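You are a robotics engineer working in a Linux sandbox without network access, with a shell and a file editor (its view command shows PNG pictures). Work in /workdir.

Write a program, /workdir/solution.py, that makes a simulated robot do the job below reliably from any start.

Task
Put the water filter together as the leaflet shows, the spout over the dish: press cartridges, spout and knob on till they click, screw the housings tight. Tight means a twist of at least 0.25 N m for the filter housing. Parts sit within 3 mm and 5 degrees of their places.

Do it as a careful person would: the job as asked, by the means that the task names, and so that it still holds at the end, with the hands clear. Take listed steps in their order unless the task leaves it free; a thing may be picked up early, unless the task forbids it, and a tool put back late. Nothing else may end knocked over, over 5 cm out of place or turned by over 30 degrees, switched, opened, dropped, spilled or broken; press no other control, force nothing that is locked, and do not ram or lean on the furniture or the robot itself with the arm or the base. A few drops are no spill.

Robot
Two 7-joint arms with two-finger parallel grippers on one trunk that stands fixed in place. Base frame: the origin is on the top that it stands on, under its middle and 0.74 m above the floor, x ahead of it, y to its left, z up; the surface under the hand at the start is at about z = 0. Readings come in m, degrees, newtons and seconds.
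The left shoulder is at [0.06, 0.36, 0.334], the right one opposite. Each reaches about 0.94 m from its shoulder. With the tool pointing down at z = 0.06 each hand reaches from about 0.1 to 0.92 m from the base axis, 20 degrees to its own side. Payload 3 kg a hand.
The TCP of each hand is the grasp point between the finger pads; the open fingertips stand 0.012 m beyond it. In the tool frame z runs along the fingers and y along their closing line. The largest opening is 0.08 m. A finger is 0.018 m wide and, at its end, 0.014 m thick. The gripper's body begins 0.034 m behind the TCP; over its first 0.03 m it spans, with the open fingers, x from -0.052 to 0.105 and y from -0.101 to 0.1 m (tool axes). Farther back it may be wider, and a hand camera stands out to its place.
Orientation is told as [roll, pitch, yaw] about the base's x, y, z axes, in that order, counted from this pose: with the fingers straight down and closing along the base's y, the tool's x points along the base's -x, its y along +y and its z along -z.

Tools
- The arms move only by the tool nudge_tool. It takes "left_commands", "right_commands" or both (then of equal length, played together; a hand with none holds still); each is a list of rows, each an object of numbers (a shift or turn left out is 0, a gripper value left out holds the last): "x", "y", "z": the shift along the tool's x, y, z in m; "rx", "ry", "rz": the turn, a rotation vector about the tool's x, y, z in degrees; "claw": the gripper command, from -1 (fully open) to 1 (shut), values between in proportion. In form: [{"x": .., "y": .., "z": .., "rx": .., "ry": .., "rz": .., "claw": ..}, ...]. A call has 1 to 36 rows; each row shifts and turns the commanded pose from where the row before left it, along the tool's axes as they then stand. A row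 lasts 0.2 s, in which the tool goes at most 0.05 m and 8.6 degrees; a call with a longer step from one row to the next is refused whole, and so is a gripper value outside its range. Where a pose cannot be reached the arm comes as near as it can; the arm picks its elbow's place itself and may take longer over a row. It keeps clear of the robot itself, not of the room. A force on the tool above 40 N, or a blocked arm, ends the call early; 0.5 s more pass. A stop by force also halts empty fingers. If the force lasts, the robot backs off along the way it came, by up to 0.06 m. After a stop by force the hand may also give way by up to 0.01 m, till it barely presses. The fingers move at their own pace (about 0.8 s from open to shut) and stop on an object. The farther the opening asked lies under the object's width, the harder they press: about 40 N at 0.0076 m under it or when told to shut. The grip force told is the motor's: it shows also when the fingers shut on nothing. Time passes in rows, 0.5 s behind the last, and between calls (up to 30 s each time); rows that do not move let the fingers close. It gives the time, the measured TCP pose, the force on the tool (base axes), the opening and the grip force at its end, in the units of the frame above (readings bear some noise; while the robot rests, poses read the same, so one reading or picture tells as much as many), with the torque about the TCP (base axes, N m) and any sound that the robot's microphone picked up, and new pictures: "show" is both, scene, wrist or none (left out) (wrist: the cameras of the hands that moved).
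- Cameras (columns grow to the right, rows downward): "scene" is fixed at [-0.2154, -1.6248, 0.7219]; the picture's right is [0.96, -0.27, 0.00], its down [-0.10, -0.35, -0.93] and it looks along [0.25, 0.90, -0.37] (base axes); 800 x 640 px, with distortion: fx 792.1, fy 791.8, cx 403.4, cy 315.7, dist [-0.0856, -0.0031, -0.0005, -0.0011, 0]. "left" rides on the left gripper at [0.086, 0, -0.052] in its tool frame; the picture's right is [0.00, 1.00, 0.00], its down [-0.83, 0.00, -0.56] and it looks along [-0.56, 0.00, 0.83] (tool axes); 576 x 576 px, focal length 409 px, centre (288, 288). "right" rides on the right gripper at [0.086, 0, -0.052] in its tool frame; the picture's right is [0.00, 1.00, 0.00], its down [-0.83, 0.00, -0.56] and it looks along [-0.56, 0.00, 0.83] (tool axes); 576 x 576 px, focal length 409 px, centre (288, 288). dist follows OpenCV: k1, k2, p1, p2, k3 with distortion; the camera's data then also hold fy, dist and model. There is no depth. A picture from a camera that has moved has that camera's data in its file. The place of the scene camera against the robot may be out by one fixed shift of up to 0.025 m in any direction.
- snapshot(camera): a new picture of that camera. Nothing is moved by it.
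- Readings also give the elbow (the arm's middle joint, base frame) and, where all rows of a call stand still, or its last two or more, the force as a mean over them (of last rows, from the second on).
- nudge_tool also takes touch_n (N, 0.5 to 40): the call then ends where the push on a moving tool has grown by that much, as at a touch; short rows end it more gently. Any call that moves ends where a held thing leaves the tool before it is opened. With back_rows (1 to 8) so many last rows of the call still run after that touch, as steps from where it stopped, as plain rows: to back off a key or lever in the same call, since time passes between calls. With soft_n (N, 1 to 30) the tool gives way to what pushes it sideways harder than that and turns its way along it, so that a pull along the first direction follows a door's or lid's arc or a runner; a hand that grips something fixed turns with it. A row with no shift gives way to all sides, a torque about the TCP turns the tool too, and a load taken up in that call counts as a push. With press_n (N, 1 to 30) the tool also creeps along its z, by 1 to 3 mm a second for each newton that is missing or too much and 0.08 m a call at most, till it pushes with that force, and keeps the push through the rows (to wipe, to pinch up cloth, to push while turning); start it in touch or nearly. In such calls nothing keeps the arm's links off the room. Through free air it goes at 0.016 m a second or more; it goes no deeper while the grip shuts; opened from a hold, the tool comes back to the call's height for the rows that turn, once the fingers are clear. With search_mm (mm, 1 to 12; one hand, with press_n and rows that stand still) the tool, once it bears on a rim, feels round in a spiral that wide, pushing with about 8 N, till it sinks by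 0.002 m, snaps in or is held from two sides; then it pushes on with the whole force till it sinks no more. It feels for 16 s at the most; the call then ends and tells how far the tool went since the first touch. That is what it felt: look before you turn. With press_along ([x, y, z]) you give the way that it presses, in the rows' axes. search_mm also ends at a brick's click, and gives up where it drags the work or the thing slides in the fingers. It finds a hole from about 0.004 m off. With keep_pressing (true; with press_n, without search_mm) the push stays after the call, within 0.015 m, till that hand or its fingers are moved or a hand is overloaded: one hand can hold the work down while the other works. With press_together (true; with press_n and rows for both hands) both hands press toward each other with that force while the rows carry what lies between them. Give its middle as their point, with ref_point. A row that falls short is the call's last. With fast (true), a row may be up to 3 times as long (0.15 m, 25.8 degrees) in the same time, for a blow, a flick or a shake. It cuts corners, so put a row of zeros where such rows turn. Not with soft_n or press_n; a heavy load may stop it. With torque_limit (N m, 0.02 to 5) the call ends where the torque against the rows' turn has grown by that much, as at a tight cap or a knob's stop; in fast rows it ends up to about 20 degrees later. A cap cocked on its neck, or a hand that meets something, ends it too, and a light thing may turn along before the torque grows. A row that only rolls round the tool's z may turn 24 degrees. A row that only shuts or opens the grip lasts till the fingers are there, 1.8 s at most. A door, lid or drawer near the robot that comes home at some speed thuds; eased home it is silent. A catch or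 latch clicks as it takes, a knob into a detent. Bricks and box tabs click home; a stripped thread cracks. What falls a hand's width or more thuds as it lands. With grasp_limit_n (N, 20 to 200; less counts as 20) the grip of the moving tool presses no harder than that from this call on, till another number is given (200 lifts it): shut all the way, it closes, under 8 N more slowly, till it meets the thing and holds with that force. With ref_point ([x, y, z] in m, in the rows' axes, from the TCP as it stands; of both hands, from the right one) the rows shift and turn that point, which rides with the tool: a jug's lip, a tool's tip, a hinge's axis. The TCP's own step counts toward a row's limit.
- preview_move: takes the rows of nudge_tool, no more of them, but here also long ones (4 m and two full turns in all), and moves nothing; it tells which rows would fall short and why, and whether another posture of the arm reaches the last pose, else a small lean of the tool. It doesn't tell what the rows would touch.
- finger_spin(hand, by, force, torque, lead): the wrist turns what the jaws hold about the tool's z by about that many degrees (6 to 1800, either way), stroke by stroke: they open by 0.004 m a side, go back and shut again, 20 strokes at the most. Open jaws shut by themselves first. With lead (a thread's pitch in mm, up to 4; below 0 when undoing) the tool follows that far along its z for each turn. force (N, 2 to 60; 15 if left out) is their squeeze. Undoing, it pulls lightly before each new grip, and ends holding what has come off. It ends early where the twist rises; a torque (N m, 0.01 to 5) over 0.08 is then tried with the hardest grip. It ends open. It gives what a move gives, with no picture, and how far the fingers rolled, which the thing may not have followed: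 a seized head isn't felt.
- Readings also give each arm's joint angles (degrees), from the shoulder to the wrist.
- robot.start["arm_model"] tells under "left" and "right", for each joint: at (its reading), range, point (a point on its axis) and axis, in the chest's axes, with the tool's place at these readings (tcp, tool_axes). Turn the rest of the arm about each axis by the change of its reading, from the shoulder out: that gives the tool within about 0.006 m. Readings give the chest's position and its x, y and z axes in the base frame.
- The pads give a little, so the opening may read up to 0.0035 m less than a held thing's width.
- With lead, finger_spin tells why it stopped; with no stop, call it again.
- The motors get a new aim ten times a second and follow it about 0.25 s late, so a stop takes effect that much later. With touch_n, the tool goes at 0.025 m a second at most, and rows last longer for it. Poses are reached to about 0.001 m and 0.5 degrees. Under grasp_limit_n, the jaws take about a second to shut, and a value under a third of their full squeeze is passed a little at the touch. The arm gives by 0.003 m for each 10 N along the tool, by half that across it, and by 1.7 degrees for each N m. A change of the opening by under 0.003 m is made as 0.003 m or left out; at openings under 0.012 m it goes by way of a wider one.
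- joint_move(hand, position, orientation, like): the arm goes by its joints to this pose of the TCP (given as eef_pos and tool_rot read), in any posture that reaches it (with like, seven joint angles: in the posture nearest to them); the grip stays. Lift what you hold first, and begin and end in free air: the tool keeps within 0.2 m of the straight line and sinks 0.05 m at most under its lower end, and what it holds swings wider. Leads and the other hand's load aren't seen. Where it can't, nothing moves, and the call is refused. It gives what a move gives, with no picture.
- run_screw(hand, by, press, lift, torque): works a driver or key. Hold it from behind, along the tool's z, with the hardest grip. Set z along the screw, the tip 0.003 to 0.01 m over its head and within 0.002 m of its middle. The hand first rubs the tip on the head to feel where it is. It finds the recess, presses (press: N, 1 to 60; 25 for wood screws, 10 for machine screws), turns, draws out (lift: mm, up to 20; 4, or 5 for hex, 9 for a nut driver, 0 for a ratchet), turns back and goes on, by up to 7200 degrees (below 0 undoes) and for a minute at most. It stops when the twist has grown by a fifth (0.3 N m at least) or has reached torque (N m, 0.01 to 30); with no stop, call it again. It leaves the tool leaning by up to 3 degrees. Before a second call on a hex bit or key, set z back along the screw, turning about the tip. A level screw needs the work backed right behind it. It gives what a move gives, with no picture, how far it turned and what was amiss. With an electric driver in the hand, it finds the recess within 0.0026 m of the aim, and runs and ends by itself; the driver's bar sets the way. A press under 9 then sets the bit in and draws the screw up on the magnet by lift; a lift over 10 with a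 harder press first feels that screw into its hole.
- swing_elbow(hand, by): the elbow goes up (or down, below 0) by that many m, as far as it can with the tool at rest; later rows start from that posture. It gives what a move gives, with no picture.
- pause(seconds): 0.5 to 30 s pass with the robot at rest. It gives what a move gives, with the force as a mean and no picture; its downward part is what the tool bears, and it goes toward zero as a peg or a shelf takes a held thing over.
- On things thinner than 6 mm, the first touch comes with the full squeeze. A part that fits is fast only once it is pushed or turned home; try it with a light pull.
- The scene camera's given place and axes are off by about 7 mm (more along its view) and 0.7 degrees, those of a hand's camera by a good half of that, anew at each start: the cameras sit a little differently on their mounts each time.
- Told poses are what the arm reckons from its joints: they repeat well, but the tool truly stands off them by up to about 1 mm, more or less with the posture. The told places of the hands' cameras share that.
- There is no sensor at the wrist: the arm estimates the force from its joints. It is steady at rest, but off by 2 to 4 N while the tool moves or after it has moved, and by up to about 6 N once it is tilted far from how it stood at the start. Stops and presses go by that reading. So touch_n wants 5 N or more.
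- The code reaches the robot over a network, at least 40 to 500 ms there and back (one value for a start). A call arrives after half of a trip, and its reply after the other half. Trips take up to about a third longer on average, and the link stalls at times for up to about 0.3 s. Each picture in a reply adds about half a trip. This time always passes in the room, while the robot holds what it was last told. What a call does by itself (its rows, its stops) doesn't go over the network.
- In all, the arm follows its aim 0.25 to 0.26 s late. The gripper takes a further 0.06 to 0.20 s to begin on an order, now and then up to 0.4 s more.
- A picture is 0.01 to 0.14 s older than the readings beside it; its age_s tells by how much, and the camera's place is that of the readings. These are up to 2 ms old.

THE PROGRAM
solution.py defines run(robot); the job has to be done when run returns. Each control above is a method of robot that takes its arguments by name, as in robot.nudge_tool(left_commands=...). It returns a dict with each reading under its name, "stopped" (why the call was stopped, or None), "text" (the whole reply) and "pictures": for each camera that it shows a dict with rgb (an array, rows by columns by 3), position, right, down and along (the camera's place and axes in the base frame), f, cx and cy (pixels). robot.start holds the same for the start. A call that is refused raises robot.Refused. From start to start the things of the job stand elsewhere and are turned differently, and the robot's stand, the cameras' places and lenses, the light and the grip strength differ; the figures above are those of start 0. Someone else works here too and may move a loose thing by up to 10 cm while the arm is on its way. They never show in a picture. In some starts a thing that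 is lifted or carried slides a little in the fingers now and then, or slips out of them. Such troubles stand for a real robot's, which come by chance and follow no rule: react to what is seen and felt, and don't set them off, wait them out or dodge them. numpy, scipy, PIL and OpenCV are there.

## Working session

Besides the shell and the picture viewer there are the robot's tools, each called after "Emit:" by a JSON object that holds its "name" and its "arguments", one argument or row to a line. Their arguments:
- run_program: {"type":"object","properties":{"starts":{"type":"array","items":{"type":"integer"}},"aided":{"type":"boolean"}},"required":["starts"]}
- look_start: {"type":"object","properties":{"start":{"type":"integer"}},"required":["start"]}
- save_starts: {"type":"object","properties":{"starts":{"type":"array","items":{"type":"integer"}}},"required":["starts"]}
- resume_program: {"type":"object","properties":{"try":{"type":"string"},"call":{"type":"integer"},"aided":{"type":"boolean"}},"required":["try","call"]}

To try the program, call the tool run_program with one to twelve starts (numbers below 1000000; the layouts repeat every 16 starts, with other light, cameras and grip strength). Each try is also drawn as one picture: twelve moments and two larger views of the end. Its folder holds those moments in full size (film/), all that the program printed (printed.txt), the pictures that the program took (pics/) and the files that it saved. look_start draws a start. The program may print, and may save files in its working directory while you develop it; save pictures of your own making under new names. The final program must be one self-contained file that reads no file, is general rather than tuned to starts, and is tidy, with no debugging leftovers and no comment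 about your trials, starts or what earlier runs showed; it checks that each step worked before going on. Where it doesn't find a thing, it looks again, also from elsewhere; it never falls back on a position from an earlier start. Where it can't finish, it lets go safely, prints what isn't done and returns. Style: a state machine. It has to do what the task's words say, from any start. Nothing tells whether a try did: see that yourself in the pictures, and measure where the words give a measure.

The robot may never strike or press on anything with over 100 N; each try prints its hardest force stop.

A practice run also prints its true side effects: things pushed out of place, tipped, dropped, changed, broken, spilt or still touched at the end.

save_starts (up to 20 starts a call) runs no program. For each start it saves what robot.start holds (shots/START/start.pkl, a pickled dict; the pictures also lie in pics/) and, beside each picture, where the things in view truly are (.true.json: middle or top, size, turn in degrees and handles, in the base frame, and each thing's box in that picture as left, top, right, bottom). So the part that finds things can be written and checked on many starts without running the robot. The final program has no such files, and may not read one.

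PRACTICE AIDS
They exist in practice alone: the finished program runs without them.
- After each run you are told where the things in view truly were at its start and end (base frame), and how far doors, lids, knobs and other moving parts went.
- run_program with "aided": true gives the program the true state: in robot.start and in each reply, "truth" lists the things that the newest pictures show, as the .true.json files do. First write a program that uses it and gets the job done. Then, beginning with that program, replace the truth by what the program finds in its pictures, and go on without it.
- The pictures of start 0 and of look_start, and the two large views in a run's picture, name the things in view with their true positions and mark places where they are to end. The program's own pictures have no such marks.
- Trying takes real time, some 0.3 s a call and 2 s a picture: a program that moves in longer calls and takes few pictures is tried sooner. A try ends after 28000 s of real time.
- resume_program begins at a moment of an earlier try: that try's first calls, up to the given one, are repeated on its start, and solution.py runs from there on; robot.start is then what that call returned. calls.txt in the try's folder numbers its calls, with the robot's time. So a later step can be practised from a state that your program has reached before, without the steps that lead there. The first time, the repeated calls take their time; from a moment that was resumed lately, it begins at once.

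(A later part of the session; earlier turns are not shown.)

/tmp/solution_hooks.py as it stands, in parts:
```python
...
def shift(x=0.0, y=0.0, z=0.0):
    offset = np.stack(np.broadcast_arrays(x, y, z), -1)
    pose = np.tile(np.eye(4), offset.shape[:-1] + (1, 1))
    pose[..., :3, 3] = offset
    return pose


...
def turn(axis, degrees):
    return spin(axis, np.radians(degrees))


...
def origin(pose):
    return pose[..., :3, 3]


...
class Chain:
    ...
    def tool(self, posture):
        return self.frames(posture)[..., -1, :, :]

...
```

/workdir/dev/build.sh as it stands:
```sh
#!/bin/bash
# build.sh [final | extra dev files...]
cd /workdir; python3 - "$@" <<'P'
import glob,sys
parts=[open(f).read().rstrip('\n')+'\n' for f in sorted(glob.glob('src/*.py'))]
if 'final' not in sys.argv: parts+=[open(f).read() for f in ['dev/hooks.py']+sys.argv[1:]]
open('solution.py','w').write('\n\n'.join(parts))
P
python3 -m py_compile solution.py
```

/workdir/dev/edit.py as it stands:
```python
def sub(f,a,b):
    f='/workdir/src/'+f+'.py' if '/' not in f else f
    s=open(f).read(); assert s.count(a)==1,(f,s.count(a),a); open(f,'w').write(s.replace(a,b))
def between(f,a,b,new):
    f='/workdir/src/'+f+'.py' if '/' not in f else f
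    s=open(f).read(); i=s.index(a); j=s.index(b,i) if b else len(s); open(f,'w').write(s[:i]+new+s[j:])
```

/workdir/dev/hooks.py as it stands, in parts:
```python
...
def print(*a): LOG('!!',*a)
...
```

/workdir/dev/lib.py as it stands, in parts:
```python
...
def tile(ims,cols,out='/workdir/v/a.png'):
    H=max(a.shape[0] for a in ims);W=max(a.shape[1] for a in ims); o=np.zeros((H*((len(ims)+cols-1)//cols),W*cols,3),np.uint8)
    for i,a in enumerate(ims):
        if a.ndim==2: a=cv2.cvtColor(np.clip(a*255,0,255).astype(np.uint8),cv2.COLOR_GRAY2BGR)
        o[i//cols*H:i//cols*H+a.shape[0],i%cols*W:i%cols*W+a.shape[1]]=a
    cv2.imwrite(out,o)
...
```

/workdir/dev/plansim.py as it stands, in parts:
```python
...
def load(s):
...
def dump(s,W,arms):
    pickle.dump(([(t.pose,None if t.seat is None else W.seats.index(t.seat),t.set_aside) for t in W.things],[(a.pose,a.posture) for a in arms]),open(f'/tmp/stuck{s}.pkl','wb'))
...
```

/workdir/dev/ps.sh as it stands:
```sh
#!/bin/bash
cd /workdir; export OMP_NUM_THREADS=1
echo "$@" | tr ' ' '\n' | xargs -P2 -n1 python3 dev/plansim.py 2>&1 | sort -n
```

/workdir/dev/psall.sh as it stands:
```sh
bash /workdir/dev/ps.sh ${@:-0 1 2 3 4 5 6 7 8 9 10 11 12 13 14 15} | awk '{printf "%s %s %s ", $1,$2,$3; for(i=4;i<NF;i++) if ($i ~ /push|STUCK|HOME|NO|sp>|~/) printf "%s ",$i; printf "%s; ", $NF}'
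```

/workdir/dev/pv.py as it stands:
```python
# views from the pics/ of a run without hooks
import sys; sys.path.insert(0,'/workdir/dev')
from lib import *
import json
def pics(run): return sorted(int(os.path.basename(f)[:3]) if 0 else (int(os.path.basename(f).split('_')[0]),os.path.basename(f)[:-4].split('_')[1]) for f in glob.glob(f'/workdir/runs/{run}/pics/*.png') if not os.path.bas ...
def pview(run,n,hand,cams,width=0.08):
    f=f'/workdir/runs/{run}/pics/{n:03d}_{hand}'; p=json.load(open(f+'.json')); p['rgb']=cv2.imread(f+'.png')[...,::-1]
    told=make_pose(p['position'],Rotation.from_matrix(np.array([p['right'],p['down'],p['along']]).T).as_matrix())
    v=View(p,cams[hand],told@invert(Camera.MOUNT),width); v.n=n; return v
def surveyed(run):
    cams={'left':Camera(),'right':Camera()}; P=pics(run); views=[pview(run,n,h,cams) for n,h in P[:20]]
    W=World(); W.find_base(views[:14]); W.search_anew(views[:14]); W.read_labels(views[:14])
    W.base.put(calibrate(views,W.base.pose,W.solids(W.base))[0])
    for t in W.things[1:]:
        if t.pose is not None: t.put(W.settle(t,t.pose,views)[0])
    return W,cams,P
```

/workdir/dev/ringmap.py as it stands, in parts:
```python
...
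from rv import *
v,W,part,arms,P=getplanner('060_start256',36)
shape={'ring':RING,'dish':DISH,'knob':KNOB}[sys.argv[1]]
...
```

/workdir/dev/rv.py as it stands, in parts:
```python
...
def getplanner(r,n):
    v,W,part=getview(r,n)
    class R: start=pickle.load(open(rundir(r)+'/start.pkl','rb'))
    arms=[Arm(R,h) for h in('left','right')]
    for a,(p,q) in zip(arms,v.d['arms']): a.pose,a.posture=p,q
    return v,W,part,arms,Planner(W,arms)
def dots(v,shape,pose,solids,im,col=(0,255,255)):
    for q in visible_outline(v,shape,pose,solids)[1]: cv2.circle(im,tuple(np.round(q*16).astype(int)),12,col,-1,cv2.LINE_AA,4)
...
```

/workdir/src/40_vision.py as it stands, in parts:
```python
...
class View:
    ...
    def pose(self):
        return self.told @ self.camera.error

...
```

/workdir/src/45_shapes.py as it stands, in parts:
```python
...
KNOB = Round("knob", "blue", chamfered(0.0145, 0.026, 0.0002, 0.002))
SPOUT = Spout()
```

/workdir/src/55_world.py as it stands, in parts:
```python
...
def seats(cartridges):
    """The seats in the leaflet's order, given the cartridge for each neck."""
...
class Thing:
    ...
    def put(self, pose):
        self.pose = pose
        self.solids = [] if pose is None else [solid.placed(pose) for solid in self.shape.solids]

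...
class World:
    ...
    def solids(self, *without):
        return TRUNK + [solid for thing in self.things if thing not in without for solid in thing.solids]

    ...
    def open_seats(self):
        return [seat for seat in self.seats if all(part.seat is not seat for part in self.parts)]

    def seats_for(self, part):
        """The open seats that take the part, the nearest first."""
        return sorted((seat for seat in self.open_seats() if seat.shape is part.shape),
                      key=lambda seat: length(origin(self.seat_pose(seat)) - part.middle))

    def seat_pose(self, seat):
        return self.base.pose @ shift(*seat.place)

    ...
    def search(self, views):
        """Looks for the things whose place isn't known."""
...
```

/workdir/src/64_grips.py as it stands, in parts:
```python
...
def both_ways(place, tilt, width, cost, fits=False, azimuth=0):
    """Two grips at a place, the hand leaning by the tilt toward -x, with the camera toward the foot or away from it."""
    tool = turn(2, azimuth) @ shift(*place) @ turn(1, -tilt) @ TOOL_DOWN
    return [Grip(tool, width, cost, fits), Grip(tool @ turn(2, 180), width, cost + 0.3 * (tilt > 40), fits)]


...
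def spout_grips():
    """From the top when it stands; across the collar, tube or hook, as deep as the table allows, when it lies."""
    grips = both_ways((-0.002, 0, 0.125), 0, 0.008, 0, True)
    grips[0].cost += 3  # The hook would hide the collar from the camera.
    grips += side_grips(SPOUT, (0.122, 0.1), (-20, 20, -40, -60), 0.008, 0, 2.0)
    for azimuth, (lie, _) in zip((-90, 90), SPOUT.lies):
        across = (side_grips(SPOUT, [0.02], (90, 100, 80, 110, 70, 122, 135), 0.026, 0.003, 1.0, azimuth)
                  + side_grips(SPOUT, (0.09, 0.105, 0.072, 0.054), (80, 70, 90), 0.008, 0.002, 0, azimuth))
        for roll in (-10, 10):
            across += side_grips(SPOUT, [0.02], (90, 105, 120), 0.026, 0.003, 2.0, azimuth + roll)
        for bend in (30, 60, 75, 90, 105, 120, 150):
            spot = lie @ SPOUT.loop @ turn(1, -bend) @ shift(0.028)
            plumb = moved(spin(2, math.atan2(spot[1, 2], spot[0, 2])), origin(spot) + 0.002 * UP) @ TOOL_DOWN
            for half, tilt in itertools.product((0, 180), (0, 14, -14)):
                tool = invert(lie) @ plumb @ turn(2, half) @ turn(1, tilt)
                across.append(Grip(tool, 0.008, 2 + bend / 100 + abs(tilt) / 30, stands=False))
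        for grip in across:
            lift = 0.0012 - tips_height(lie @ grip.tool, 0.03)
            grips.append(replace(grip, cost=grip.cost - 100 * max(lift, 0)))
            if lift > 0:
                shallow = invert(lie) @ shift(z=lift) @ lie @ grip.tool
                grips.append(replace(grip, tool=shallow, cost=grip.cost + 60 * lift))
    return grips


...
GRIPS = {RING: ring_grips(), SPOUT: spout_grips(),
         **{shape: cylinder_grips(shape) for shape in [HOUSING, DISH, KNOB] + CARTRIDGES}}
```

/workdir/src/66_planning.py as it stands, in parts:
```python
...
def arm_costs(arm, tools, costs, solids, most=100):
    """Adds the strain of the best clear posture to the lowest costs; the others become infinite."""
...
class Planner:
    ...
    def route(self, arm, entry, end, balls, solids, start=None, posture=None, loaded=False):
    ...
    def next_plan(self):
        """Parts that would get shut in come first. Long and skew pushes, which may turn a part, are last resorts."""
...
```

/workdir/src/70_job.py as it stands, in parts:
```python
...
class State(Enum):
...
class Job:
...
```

View /workdir/runs/062_start262/film.png

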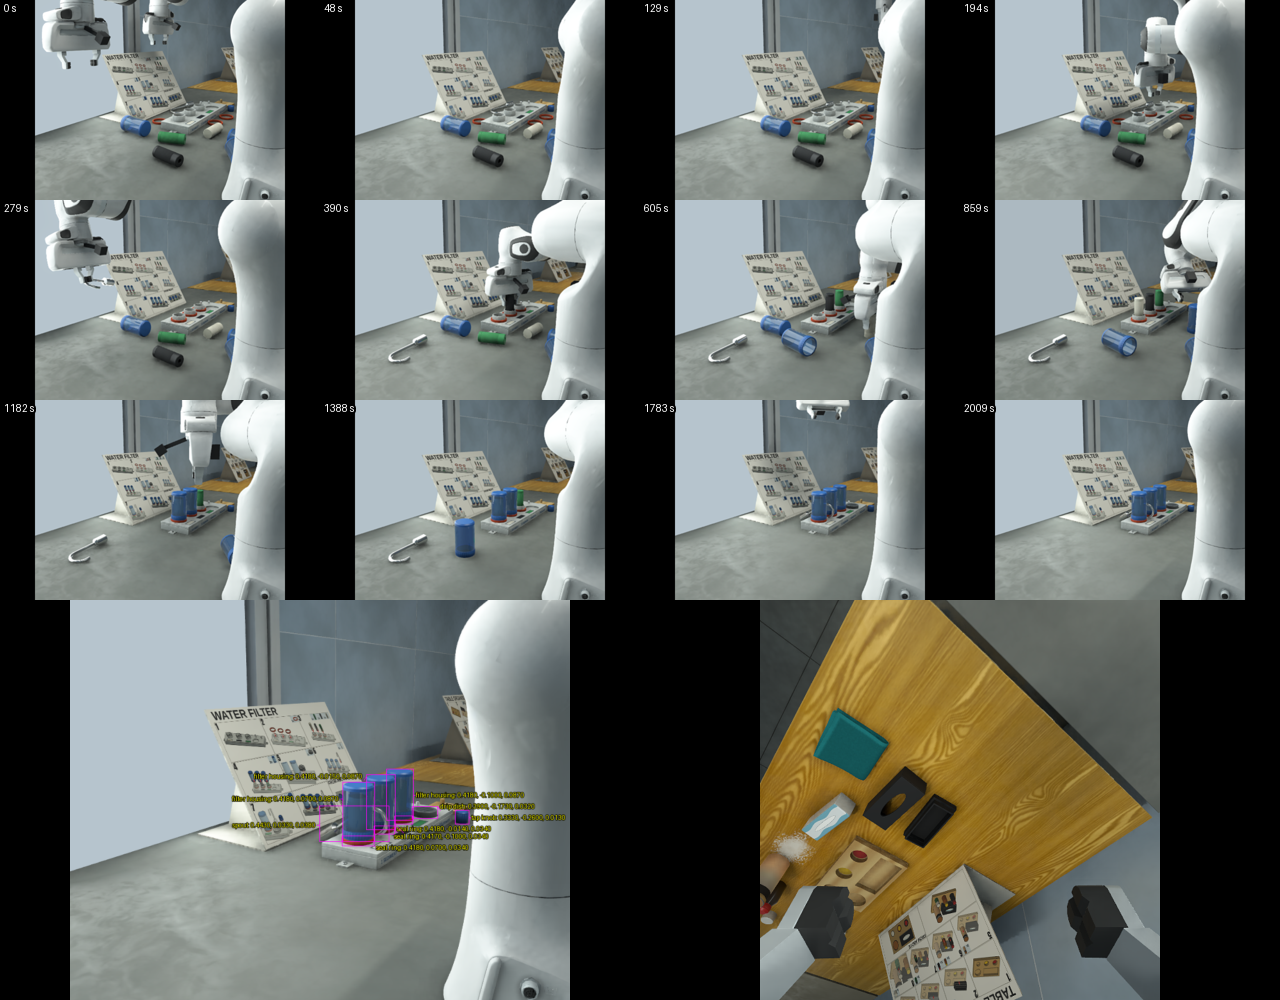

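```bash
cd /workdir && grep -n "stop\|left" runs/062_start262/calls.txt | head -5; awk '$2>1530 && $2<1720' runs/062_start262/calls.txt | awk '{printf "%s:%s:%s ",$1,$2,substr($4,1,4)}'; ls runs/062_start262/pics/*.png | xargs -n1 basename | awk -F_ '$1>570' | tr '\n' ' '
```

```text
589:1531.3:nudg 590:1533.5:nudg 591:1535.7:nudg 592:1536.0:prev 593:1542.7:nudg 594:1543.0:snap 595:1544.7:nudg 596:1546.5:nudg 597:1550.9:nudg 598:1552.3:nudg 599:1554.3:nudg 600:1554.6:snap 601:1558.4:nudg 602:1558.8:prev 603:1566.4:nudg 604:1566.7:prev 605:1567.0:snap 606:1568.8:nudg 607:1572.0:nudg 608:1573.7:nudg 609:1575.9:nudg 610:1576.3:prev 611:1581.9:nudg 612:1582.2:snap 613:1583.8:nudg 614:1585.4:nudg 615:1589.6:nudg 616:1592.7:nudg 617:1594.5:nudg 618:1596.5:nudg 619:1596.9:snap 620:1599.0:nudg 621:1599.4:prev 622:1606.8:nudg 623:1607.2:prev 624:1607.5:snap 625:1609.6:nudg 626:1612.8:nudg 627:1614.5:nudg 628:1616.7:nudg 629:1617.0:prev 630:1622.0:nudg 631:1623.6:nudg 632:1626.8:nudg 633:1627.3:prev 634:1631.4:nudg 635:1631.7:snap 636:1632.4:prev 637:1639.0:nudg 638:1639.3:snap 639:1640.0:prev 640:1648.0:nudg 641:1650.1:nudg 642:1650.4:snap 643:1651.0:prev 644:1659.0:nudg 645:1660.4:nudg 646:1660.7:snap 647:1673.8:prev 648:1681.6:nudg 649:1686.8:nudg 650:1689.6:nudg 651:1689.9:snap 652:1693.7:nudg 653:1694.0:snap 654:1696.8:nudg 655:1697.1:snap 656:1700.0:nudg 657:1700.4:snap 658:1702.6:nudg 659:1702.9:snap 660:1705.8:nudg 661:1706.2:snap 662:1708.6:nudg 663:1708.9:snap 664:1712.2:nudg 665:1712.5:snap 666:1715.7:nudg 667:1716.0:snap 668:1716.5:prev 572_right.png 581_right.png 585_right.png 593_left.png 601_left.png 608_left.png 618_right.png 625_right.png 633_right.png 641_left.png 648_left.png 654_left.png 659_left.png 667_left.png 674_left.png 679_left.png 690_left.png 693_left.png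 697_left.png 701_left.png 707_left.png 709_left.png 711_left.png 713_left.png 715_left.png 717_left.png 719_left.png 721_left.png 723_left.png 728_right.png 730_right.png 732_right.png 734_right.png 736_right.png 738_right.png 740_right.png 742_right.png 744_right.png 751_left.png 753_left.png 755_left.png 757_left.png 759_left.png 761_left.png 763_left.png 765_left.png 767_left.png 773_right.png 775_right.png 777_right.png 779_right.png 781_right.png 783_right.png 785_right.png 787_right.png 789_right.png 795_left.png 797_left.png 799_left.png 801_left.png 803_left.png 805_left.png 807_left.png 809_left.png 811_left.png 816_right.png 818_right.png 820_right.png 822_right.png 824_right.png 826_right.png 828_right.png 830_right.png 832_right.png 
```

```bash
cd /workdir && python3 - <<'E'
import cv2,numpy as np
ims=[cv2.imread(f'runs/062_start262/pics/{n}_left.png') for n in (674,679,690,693,697,701)]
cv2.imwrite('v/a.png',np.vstack([np.hstack(ims[:3]),np.hstack(ims[3:])]))
E
```

```text
(no output)
```

View /workdir/v/a.png

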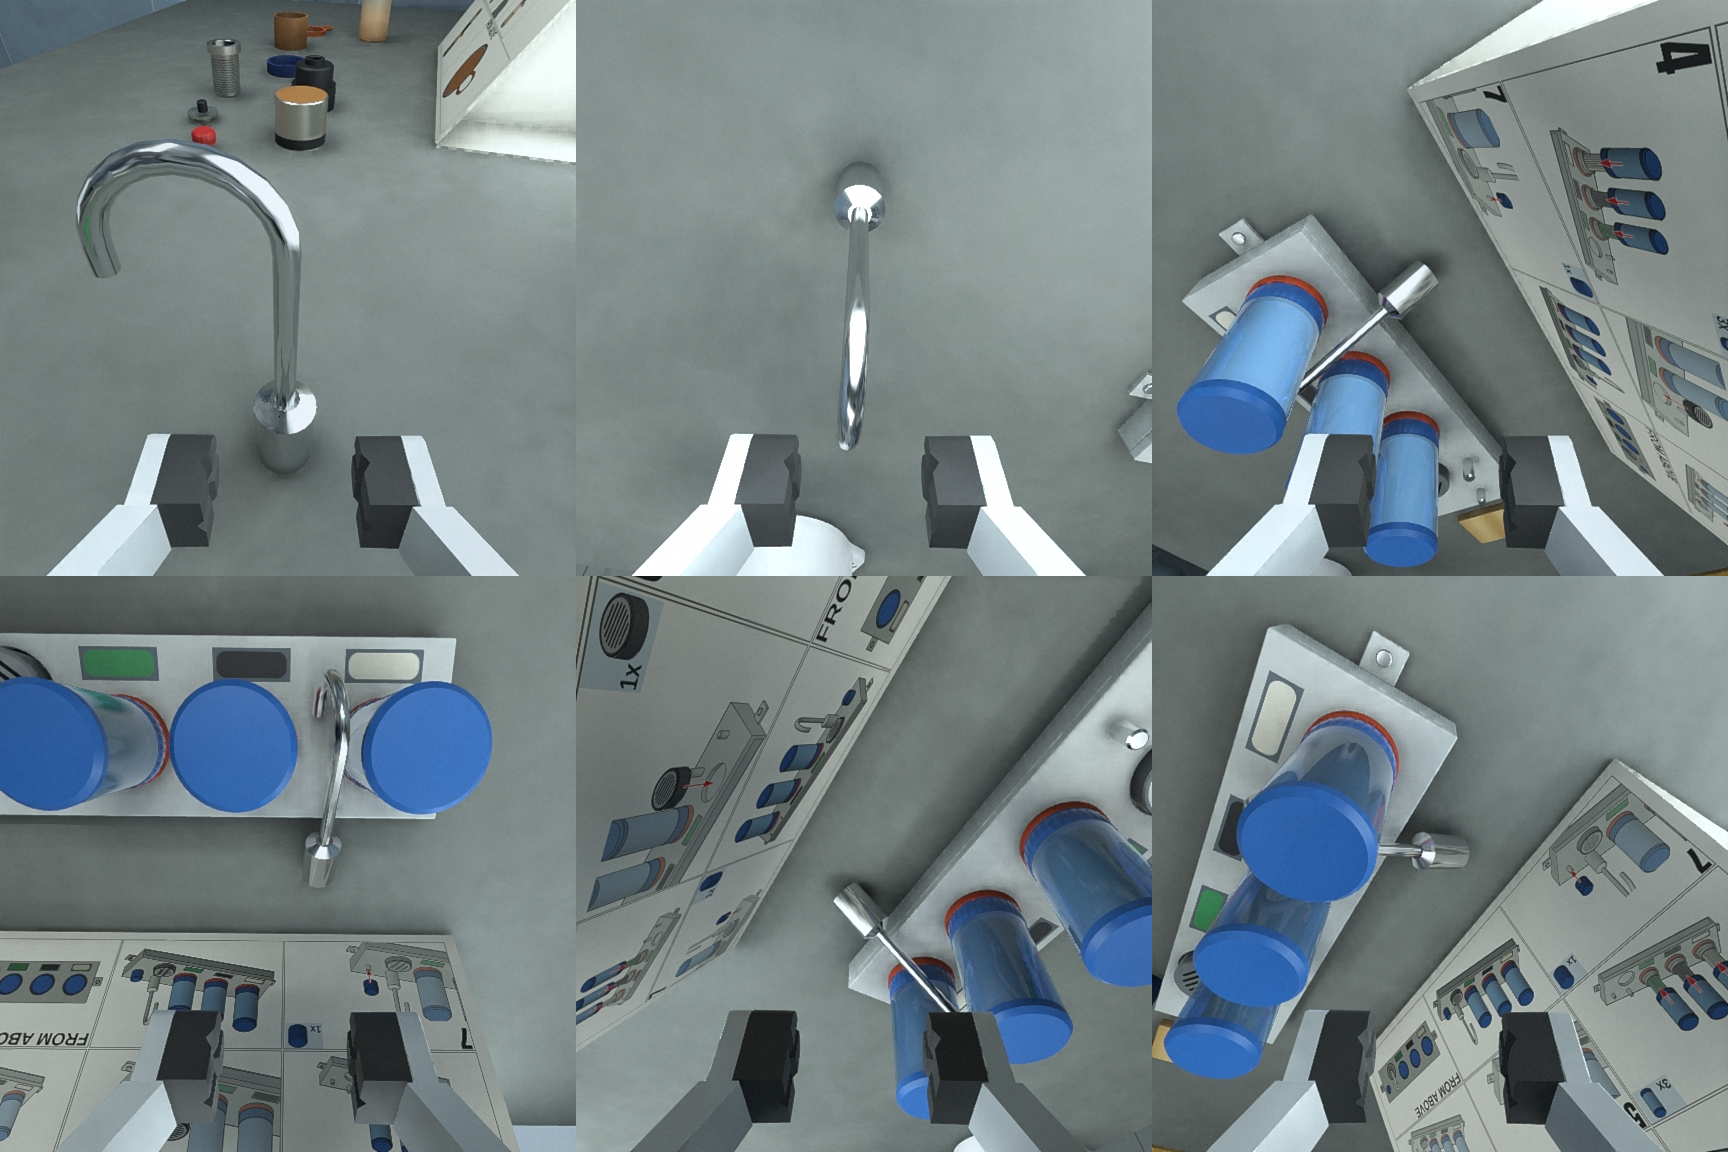

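```bash
cd /workdir && grep -n "class Spout" -A48 src/45_shapes.py; cat > /tmp/t262.py <<'E'
import sys; sys.path.insert(0,'/workdir/dev')
from pv import *
import pickle
W,cams,P=surveyed('062_start262')
for part in W.parts:
    if part.shape not in (SPOUT,KNOB):
        s=W.seats_for(part)[0]; part.seat=s; part.put(W.seat_pose(s))
sp=W.parts[-1]; sp.put(None)
views=[pview('062_start262',n,'left',cams) for n in (690,693,697,701)]
W.search(views); print(sp.pose.round(3),sp.middle)
pickle.dump(([t.pose for t in W.things],[None if t.seat is None else W.seats.index(t.seat) for t in W.things]),open('/workdir/dev/w262.pkl','wb'))
from rv import dots
ims=[]
for v in views:
    im=v.rgb[...,::-1].copy(); dots(v,SPOUT,sp.pose,W.solids(sp),im); ims.append(im)
tile(ims,2)
E
python3 /tmp/t262.py
```

```text
138:class Spout(Shape):
139-    """A collar and a bent tube; the hook points along -x."""
140-
141-    def __init__(self):
142-        self.radius, self.height, self.gauge, self.loop = 0.013, 0.15, 0.004, shift(-0.028, 0, 0.118)
143-        self.collar = Round("collar", "busy", chamfered(self.radius, 0.04, 0.0005, 0.0015))
144-        self.tube = trace(self.spine(5), 0.003, False)
145-        spine = self.spine(30)
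146-        lying = [shift(-0.075, 0, 0.013) @ turn(1, 93.6) @ turn(2, side) for side in (90, -90)]
147-        super().__init__("spout", "busy", self.collar.solids + [rod(a, b, 0.0045) for a, b in zip(spine, spine[1:])],
148-                         [(lie, range(0, 360, 5)) for lie in lying] + [(UPRIGHT, range(0, 360, 15))])
149-        self.shiny, self.tolerance = True, 0.001
150-        self.balls = np.vstack([self.collar.balls, np.insert(self.tube[0][::3], 3, self.gauge, 1)])
151-
152-    def spine(self, step):
153-        """The tube's middle line, with a corner every so many degrees of the hook."""
154-        hook = origin(self.loop @ turn(1, -np.arange(0, 181, step)) @ shift(0.028))
155-        return np.vstack([[0, 0, 0.04], hook, hook[-1] - 0.01 * UP])
156-
157-    def probes(self, lie):
158-        points, along = (column[::3] for column in self.tube)
159-        across = np.cross(along, [0, 1, 0]) if lie[2, 2] < 0.5 else np.array([0, 1, 0])
160-        collar = np.array([(x, 0, z) for x in (-0.007, 0.007) for z in (0.005, 0.015, 0.025, 0.035)])
161-        outside = [points + 0.013 * across, points - 0.013 * across, collar * [3.2, 1, 1]]
162-        return carry(lie, np.vstack([points, collar])), carry(lie, np.vstack(outside))
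163-
164-    def outline(self, eye):
165-        points, along = self.tube
166-        across = unit(np.cross(along, eye - points)) * self.gauge
167-        clear = np.abs((unit(eye - points) * along).sum(1)) < 0.93
168-        flanks = [((points + side * across)[clear], -side * along[clear]) for side in (1, -1)]
169-        points, along = joined([self.collar.outline(eye)] + flanks)
170-        shown = ~np.any([solid.hides(eye, points, 0.02) for solid in self.solids], 0)
171-        return points[shown], along[shown]
172-
173-
174-def on_leaflet(*spots):
175-    """Points of the leaflet's slanted face, given across it and up it."""
176-    return [(up * 0.5, across, up * 0.866) for across, up in spots]
177-
178-
179-BASE = Fixture(
180-    "base", "white",
181-    [box((-0.058, 0.058), (-0.185, 0.185), (0, DECK)), box((-0.013, 0.013), (-0.208, 0.208), (0, 0.007)),
182-     post(*SPOUT_POST, DECK, 0.0503, 0.006), post(*KNOB_POST, DECK, 0.044, 0.005)]
183-    + [post(*neck, DECK, NECK_TOP, 0.0235) for neck in NECKS],
184-    range(-60, 61, 2),
185-    [trace(rectangle(0, 0, DECK, 0.058, 0.185), 0.008), trace(circle(*RECESS, DECK, 0.0293, 72), 0.006)]
186-    + [trace(rectangle(*label, DECK, 0.0097, 0.025), 0.006) for label in LABELS]
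[[-0.922  0.108 -0.373  0.44 ]
 [-0.37   0.049  0.928  0.294]
 [ 0.119  0.993 -0.005  0.013]
 [ 0.     0.     0.     1.   ]] [0.4338 0.3727 0.01  ]
```

View /workdir/v/a.png

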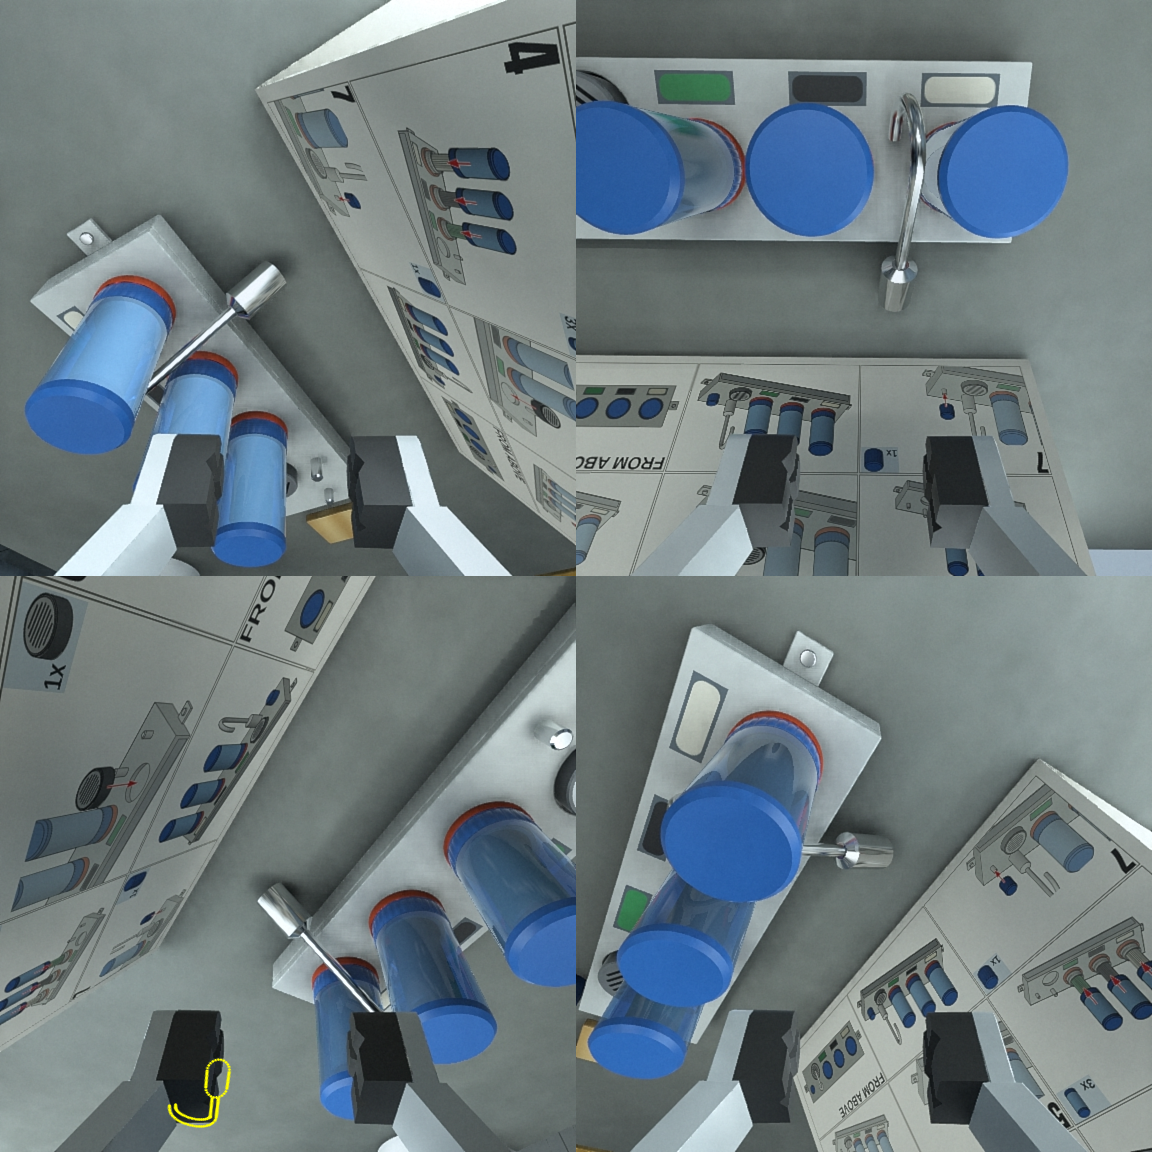

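```bash
cd /workdir && sed -i "s/pview('062_start262',n,'left',cams)/pview('062_start262',n,'left',cams,0.03)/" /tmp/t262.py && python3 /tmp/t262.py
```

```text
[[ 0.605 -0.072 -0.793  0.517]
 [ 0.167  0.985  0.039  0.034]
 [ 0.778 -0.156  0.608  0.01 ]
 [ 0.     0.     0.     1.   ]] [0.4432 0.0327 0.0374]
```

View /workdir/v/a.png

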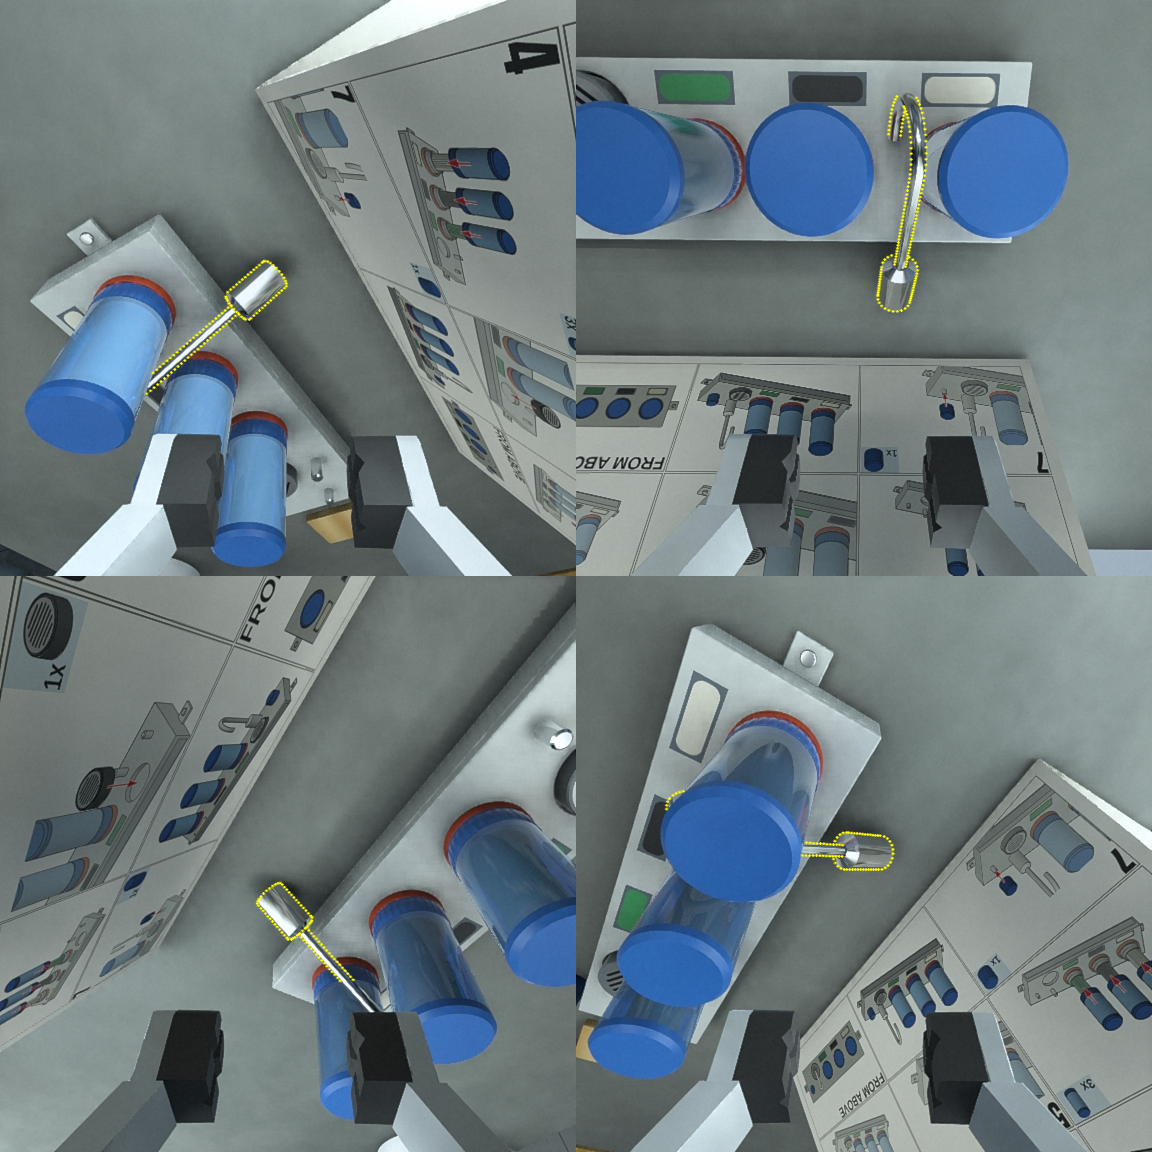

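```bash
cd /workdir && python3 - <<'E'
import sys; sys.path.insert(0,'dev')
from edit import *
sub('64_grips','''    """From the top when it stands; across the collar, tube or hook, as deep as the table allows, when it lies."""
''','''    """From the top when it stands; by the hook when it leans; as deep as the table allows when it lies."""
''')
sub('64_grips','''    for azimuth, (lie, _) in zip((-90, 90), SPOUT.lies):
''','''    for bend, slant in itertools.product((60, 90, 120), (0, -25, 25)):
        place = origin(SPOUT.loop @ turn(1, -bend) @ shift(0.028))
        grips += both_ways(place, bend - 90 + slant, 0.008, 4 + abs(slant) / 50)
    for azimuth, (lie, _) in zip((-90, 90), SPOUT.lies):
''')
E
cat > /tmp/t3.py <<'E'
import sys; sys.path.insert(0,'/workdir/dev')
from rv import *
import time
v,W,part,arms,P=getplanner('060_start256',36)
poses,seats_=pickle.load(open('/workdir/dev/w262.pkl','rb'))
for t,p,k in zip(W.things,poses,seats_): t.put(p); t.seat=None if k is None else W.seats[k]
sp=W.parts[-1]; solids=P.solids(sp)
picks=P.picks(sp,GRIPS[SPOUT],solids)
if picks:
    for i,t,o,c in zip(*picks): print(i,origin(GRIPS[SPOUT][i].tool).round(3),GRIPS[SPOUT][i].tool[:3,2].round(2),t[:3,2].round(2),t[:3,0].round(2),o,round(c,1),[arm_costs(a,t[None],np.zeros(1),solids).round(1)[0] for a in arms])
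t=time.time(); p=P.next_plan(); print(time.time()-t,p and (p.arm.hand,p.part.shape.name,p.tool[:3,2].round(2),p.target.seat,p.route.cost,p.target.places[0][:3,2]))
E
python3 /tmp/t3.py
```

```text
25 [-0.042  0.     0.142] [ 0.5   0.   -0.87] [ 0.99  0.05 -0.14] [0.13 0.16 0.98] 0.03 5.4 [np.float64(1.3), np.float64(1.4)]
27 [-0.042  0.     0.142] [ 0.09  0.   -1.  ] [ 0.84 -0.02 -0.54] [0.53 0.17 0.83] 0.017 6.5 [np.float64(1.7), np.float64(0.9)]
1.2576265335083008 ('left', 'spout', array([ 0.99,  0.05, -0.14]), None, np.float64(2.2810312428387935), array([0., 0., 1.]))
```

```bash
cd /workdir && ls dev/*.py | tr '\n' ' '; grep -ln "arm_model" dev/*.py; ls shots | tr '\n' ' '; f=$(grep -ln "arm_model" dev/*.py | xargs ls -t | head -1); echo $f; cat $f | head -50
```

```text
dev/base0.py dev/cands.py dev/chaos.py dev/cover.py dev/cshow.py dev/cv.py dev/data.py dev/dishfit.py dev/drops.py dev/e_reach.py dev/edit.py dev/ep.py dev/epd.py dev/epv.py dev/evalvis.py dev/fitbase.py dev/fs.py dev/held.py dev/heldv.py dev/hooks.py dev/jit.py dev/kin0.py dev/lib.py dev/meas.py dev/mem.py dev/mini.py dev/mont.py dev/mouth.py dev/others.py dev/plansim.py dev/prof.py dev/pv.py dev/resurvey.py dev/ringmap.py dev/rolls.py dev/rv.py dev/slide.py dev/slips.py dev/slog.py dev/spfit.py dev/sres.py dev/stress.py dev/survey0.py dev/upend.py dev/why.py dev/x_arms.py dev/x_drop.py dev/x_ringoff.py dev/base0.py
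dev/survey0.py
0 1 10 11 12 13 14 15 2 3 4 5 6 7 8 9 dev/survey0.py
import pickle, time
CAM=make_pose([0.086,0,-0.052],np.array([[0,1,0],[-0.8264,0,-0.563],[-0.563,0,0.8264]]).T)
def campose(at,yaw,lean):
    R=(turn(2,yaw)@turn(1,34.3-lean)@TOOL_DOWN)[:3,:3]
    return make_pose(np.array(at)-R@CAM[:3,3],R)
def run(robot):
    S={'last':robot.start}; shots=[]
    K={h:Chain(robot.start['arm_model'][h],np.array(robot.start['chest position'])) for h in('left','right')}
    def pose(h): return make_pose(S['last'][h+'_eef_pos'],Rotation.from_euler('xyz',S['last'][h+'_tool_rot'],degrees=True).as_matrix())@TOOL_DOWN
    def post(h): return K[h].posture(np.array(S['last'][h+'_joint angles']))
    def go(h,T,show=None):
        a=pose(h); P=line(a,T,0.045,8); pred=K[h].follow(post(h),P)[-1]; rows=[]
        for b in P:
            d=(invert(a)@b)[:3,3]; w=np.degrees(turn_between(a,b)); a=b
            rows.append(dict(zip(('x','y','z','rx','ry','rz'),map(float,[*d,*w]))))
        S['last']=r=robot.nudge_tool(**{h+'_commands':rows},**({'show':show} if show else {}))
        print(h,'rows',len(rows),'dq',np.degrees(post(h)-pred).round(1),'q',np.degrees(post(h)).round(),'err',((pose(h)-T)[:3,3]*1000).round(1),r['stopped'],'REACH' if 'out of reach' in r['text'] else '')
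        return r
    for h in K: go(h,moved(pose(h),[0,0,0.46-pose(h)[2,3]]))
    park=lambda s: shift(0.25,s*0.72,0.46)@turn(2,s*50)@TOOL_DOWN
    go('right',park(-1))
    for h,s in(('left',1),('right',-1)):
        for x,y,z,yaw,lean in((0.30,0.62,0.50,40,-8),(0.45,0.36,0.52,0,0),(0.38,0.22,0.50,-10,-18),(0.27,0.08,0.48,-60,0),(0.42,0.06,0.52,-90,0),(0.38,-0.10,0.50,-20,0),(0.40,0.0,0.50,40,0)):
            r=go(h,campose((x,s*y,z),s*yaw,lean)); p=robot.snapshot(camera=h); p['state']=r; shots.append(p)
        go(h,moved(campose((0.45,s*0.36,0.52),0,0),[0,0,0])); go(h,park(s))
    pickle.dump(shots,open('shots.pkl','wb'))
    pickle.dump(robot.start,open('start.pkl','wb'))
```

Emit:
{"name": "save_starts", "arguments": {
  "starts": [262]
}}

```text
shots/262: start.pkl, pics/000_scene.true.json, pics/000_right.true.json, pics/000_left.true.json
```

```bash
cd /workdir && python3 - <<'E'
import sys; sys.path.insert(0,'/workdir/dev')
from pv import *
import pickle
W,cams,P=surveyed('062_start262')
pickle.dump({h:c.error for h,c in cams.items()},open('dev/cams262.pkl','wb'))
E
cat > dev/x_resume.py <<'E'
def run(robot):
    st=pickle.load(open('/workdir/shots/262/start.pkl','rb'))
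    class R:
        def __getattr__(s,k): return getattr(robot,k)
    r=R(); r.start={**st,**robot.nudge_tool(left_commands=[{}])}
    _J['job']=job=Job(r); W=job.world; pickle.dump({k:v for k,v in r.start.items() if k!='pictures'},open('start.pkl','wb'))
    poses,ks=pickle.load(open('/workdir/dev/w262.pkl','rb')); errs=pickle.load(open('/workdir/dev/cams262.pkl','rb'))
    for t,p,k in zip(W.things,poses,ks): t.put(p); t.seat=None if k is None else W.seats[k]
    for a in job.arms: a.camera.error=errs[a.hand]; a.camera.calibrated=True
    first=[1]; sv=Job.survey
    Job.survey=lambda s: State.CHOOSE if first and first.pop() else sv(s)
    job.run(); builtins.print('setbacks',job.setbacks,'open',len(W.open_seats()))
E
bash dev/build.sh dev/x_resume.py
```

```text
(no output)
```

Emit:
{"name": "resume_program", "arguments": {
  "try": "062_start262",
  "call": 646,
  "aided": true
}}

```text
start 262: the program ran to its end; ended at 1874 s after 89 calls; force stops 0; side effects: none; picture: runs/064_start262/film.png
truly, at the start (base frame, m): seal ring middle [0.323, -0.049, 0.004], turned 76.0 degrees; seal ring middle [0.514, 0.056, 0.004], turned -74.0 degrees; seal ring middle [0.313, -0.148, 0.004], turned -108.0 degrees; sediment cartridge middle [0.282, 0.064, 0.017], turned 86.0 degrees; filter housing middle [0.155, 0.123, 0.027], turned 84.0 degrees; carbon cartridge middle [0.307, 0.316, 0.017], turned -10.0 degrees; filter housing middle [0.145, 0.221, 0.028], turned 31.0 degrees; mineral cartridge middle [0.365, 0.202, 0.017], turned 17.0 degrees; filter housing middle [0.514, 0.202, 0.028], turned -5.0 degrees; spout middle [0.52, -0.15, 0.009], turned 99.0 degrees; tap knob middle [0.333, -0.26, 0.013], turned 35.0 degrees; leaflet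 middle [0.669, -0.06, 0.133], turned -90.0 degrees
truly, at the end (base frame, m): seal ring middle [0.418, -0.014, 0.034], turned 72.0 degrees; seal ring middle [0.418, 0.07, 0.034], turned -73.0 degrees; seal ring middle [0.417, -0.1, 0.034], turned -107.0 degrees; drip dish middle [0.39, -0.173, 0.032], turned 52.0 degrees; filter housing middle [0.418, 0.07, 0.087], turned 77.0 degrees; filter housing middle [0.418, -0.1, 0.087], turned -150.0 degrees; filter housing middle [0.418, -0.015, 0.087], turned -74.0 degrees; spout middle [0.421, -0.172, 0.105], turned -90.0 degrees; tap knob middle [0.43, -0.228, 0.043], turned 136.0 degrees
setbacks 0 open 0
```

```bash
cd /workdir; cat runs/064_start262/log.txt | cut -c1-150; cat dev/stress.py | head -60
```

```text
PLAN 1662s left spout at [0.443 0.033 0.037] grip z142 tilt 30 -> up
   v1 appro d(-1.7 0.5 0.0) turn 1 sup 0.75 truth-fit (1.6 -0.2 0.6)
   width 0.0076
   v2 fit spout d(-1.4 0.5 1.1) rot[0 0 0] sup 0.62 truth-fit (1.4 0.9 0.7)
   feel off (-0.2 -0.9 5.3)
   v3 check d(-0.1 1.2 -0.0) turn 0 sup 0.75 truth-fit (0.9 0.4 -0.2)
PLAN 1706s left spout at [ 0.213 -0.025  0.075] grip z125 tilt 0 -> seat
   v4 appro d(0.5 0.8 0.0) turn 0 sup 0.64 truth-fit (0.3 -0.3 -0.2)
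   width 0.0083
   v5 fit spout d(-0.7 0.1 -1.7) rot[ 0 -1  0] sup 0.53 truth-fit (0.4 -0.7 -25.2)
   feel off (0.4 -0.1 27.9)
   press 10 {'search_mm': 4} h 24.8  touch: [0.0007, 0.0009, -0.0013]
   press 15  h 24.5 
   heard: snap
   press 22  h 22.9 
   v6 seatfit check spout d(0.3 0.2 0.9) turn 0.3 s 0.60
PLAN 1763s left knob at [ 0.333 -0.261  0.013] grip z19 tilt 10 -> seat
   hop err 1.0
   hop err 1.0
   hop err 1.0
   hop err 1.0
   v7 appro d(0.2 0.4 0.0) turn 0 sup 0.82 truth-fit (0.1 0.1 -0.0)
   width 0.0281
   v8 fit knob d(-0.7 0.1 0.3) rot[0 0 0] sup 0.73 truth-fit (-0.0 -0.3 0.3)
   feel off (0.4 -0.3 14.4)
   stopped: stopped in row 8 (left hand): it sank and bears again, or is held from two sides; the commanded pose is now the measured one
   press 10 {'search_mm': 4} h 1.7  touch: [-0.0009, 0.0006, -0.0106]
   press 15  h 1.5 
   heard: snap
   press 22  h 0.5 
   v9 seatfit check knob d(-0.0 -0.6 0.8) turn 0.3 s 0.74
   v10 seatfit review knob d(0.3 -0.2 -0.1) turn 0.2 s 0.84
   v10 seatfit review dish d(0.8 -0.7 -0.0) turn 0.3 s 0.84
   v10 seatfit review spout d(0.3 -0.1 -0.2) turn 0.4 s 0.61
LEAVE
# stress.py first last [shape prefix] : single loose part at a random place; results -> /tmp/stress/<seed>.pkl
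import sys,os; sys.path.insert(0,'/workdir/dev')
from plansim import *
os.makedirs('/tmp/stress',exist_ok=True)
def case(seed):
    rng=np.random.default_rng(seed); s=16+rng.integers(16); W,arms,P=load(s)
    k=[1,4,7,9,10,11,10,4,7,10][seed%10]; seat=W.seats[k]
    for p in W.parts: p.put(None)
    for st in W.seats[:k]:
        p=[p for p in W.parts if p.shape is st.shape and p.seat is None][0]; p.seat=st; p.put(W.seat_pose(st))
    part=[p for p in W.parts if p.shape is seat.shape and p.seat is None][0]; sh=part.shape
    while True:
        lies=[l for l,_ in sh.lies]; u=rng.random()
        if sh is SPOUT: lie=lies[0] if u<0.45 else lies[1] if u<0.9 else lies[2]
        elif sh is RING: lie=lies[0]
        elif sh in(DISH,KNOB): lie=lies[0] if u<0.7 else sh.flipped if u<0.85 else lies[1] if sh is KNOB else lies[0]
        else: lie=lies[1] if u<0.9 else lies[0] if u<0.95 else sh.flipped
        pose=turn(2,rng.uniform(0,360))@lie
        pose=moved(pose,(np.array([rng.uniform(0.04,0.62),W.base.middle[1]+rng.uniform(-0.48,0.48),0])-carry(pose,sh.middle[None])[0])*[1,1,0])
        if clearance(W.solids(part),carry_balls(pose,sh.balls)).min()>0.001: break
    part.put(pose); return s,W,arms,P,part
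if __name__=='__main__':
    seeds=eval(sys.argv[1])
    for seed in seeds:
        s,W,arms,P,part=case(seed); pose=part.pose; t=time.time(); log=sim(s,given=(W,arms,P),until=part)
        pickle.dump((seed,s,part.shape.name,pose,log,part.seat is not None,time.time()-t),open(f'/tmp/stress/{seed}.pkl','wb'))
```

```bash
cd /workdir && bash dev/psall.sh; echo; bash dev/build.sh
```

```text
0 40s/4 24 Rsp>aside Lkn!; 1 27s/3 22 Lsp>aside Lkn!; 2 34s/7 22 Lbl>push51 Lgr>push231 Rgr~| Rkn!; 3 36s/5 23 Lsp>aside Lkn!; 4 44s/4 24 Rho~>aside Lsp^>push61 Lsp>aside Lkn!; 5 30s/8 23 Rgr>push51 Rkn!; 6 25s/4 21 Lsp>aside Lbl~| Lkn!; 7 32s/4 23 Lkn!; 8 52s/26 23 Lwh>push271 Rkn!; 9 25s/4 22 Rsp>aside Rkn!; 10 41s/10 25 Rwh^>push51 Lkn!; 11 93s/34 23 Lwh>push131 Lkn!; 12 27s/3 21 Rsp>aside Lkn!; 13 60s/25 24 Lwh~| HOME Lsp>aside Lkn!; 14 28s/4 21 Lkn!; 15 21s/2 22 Rsp>aside Rkn!; 
```

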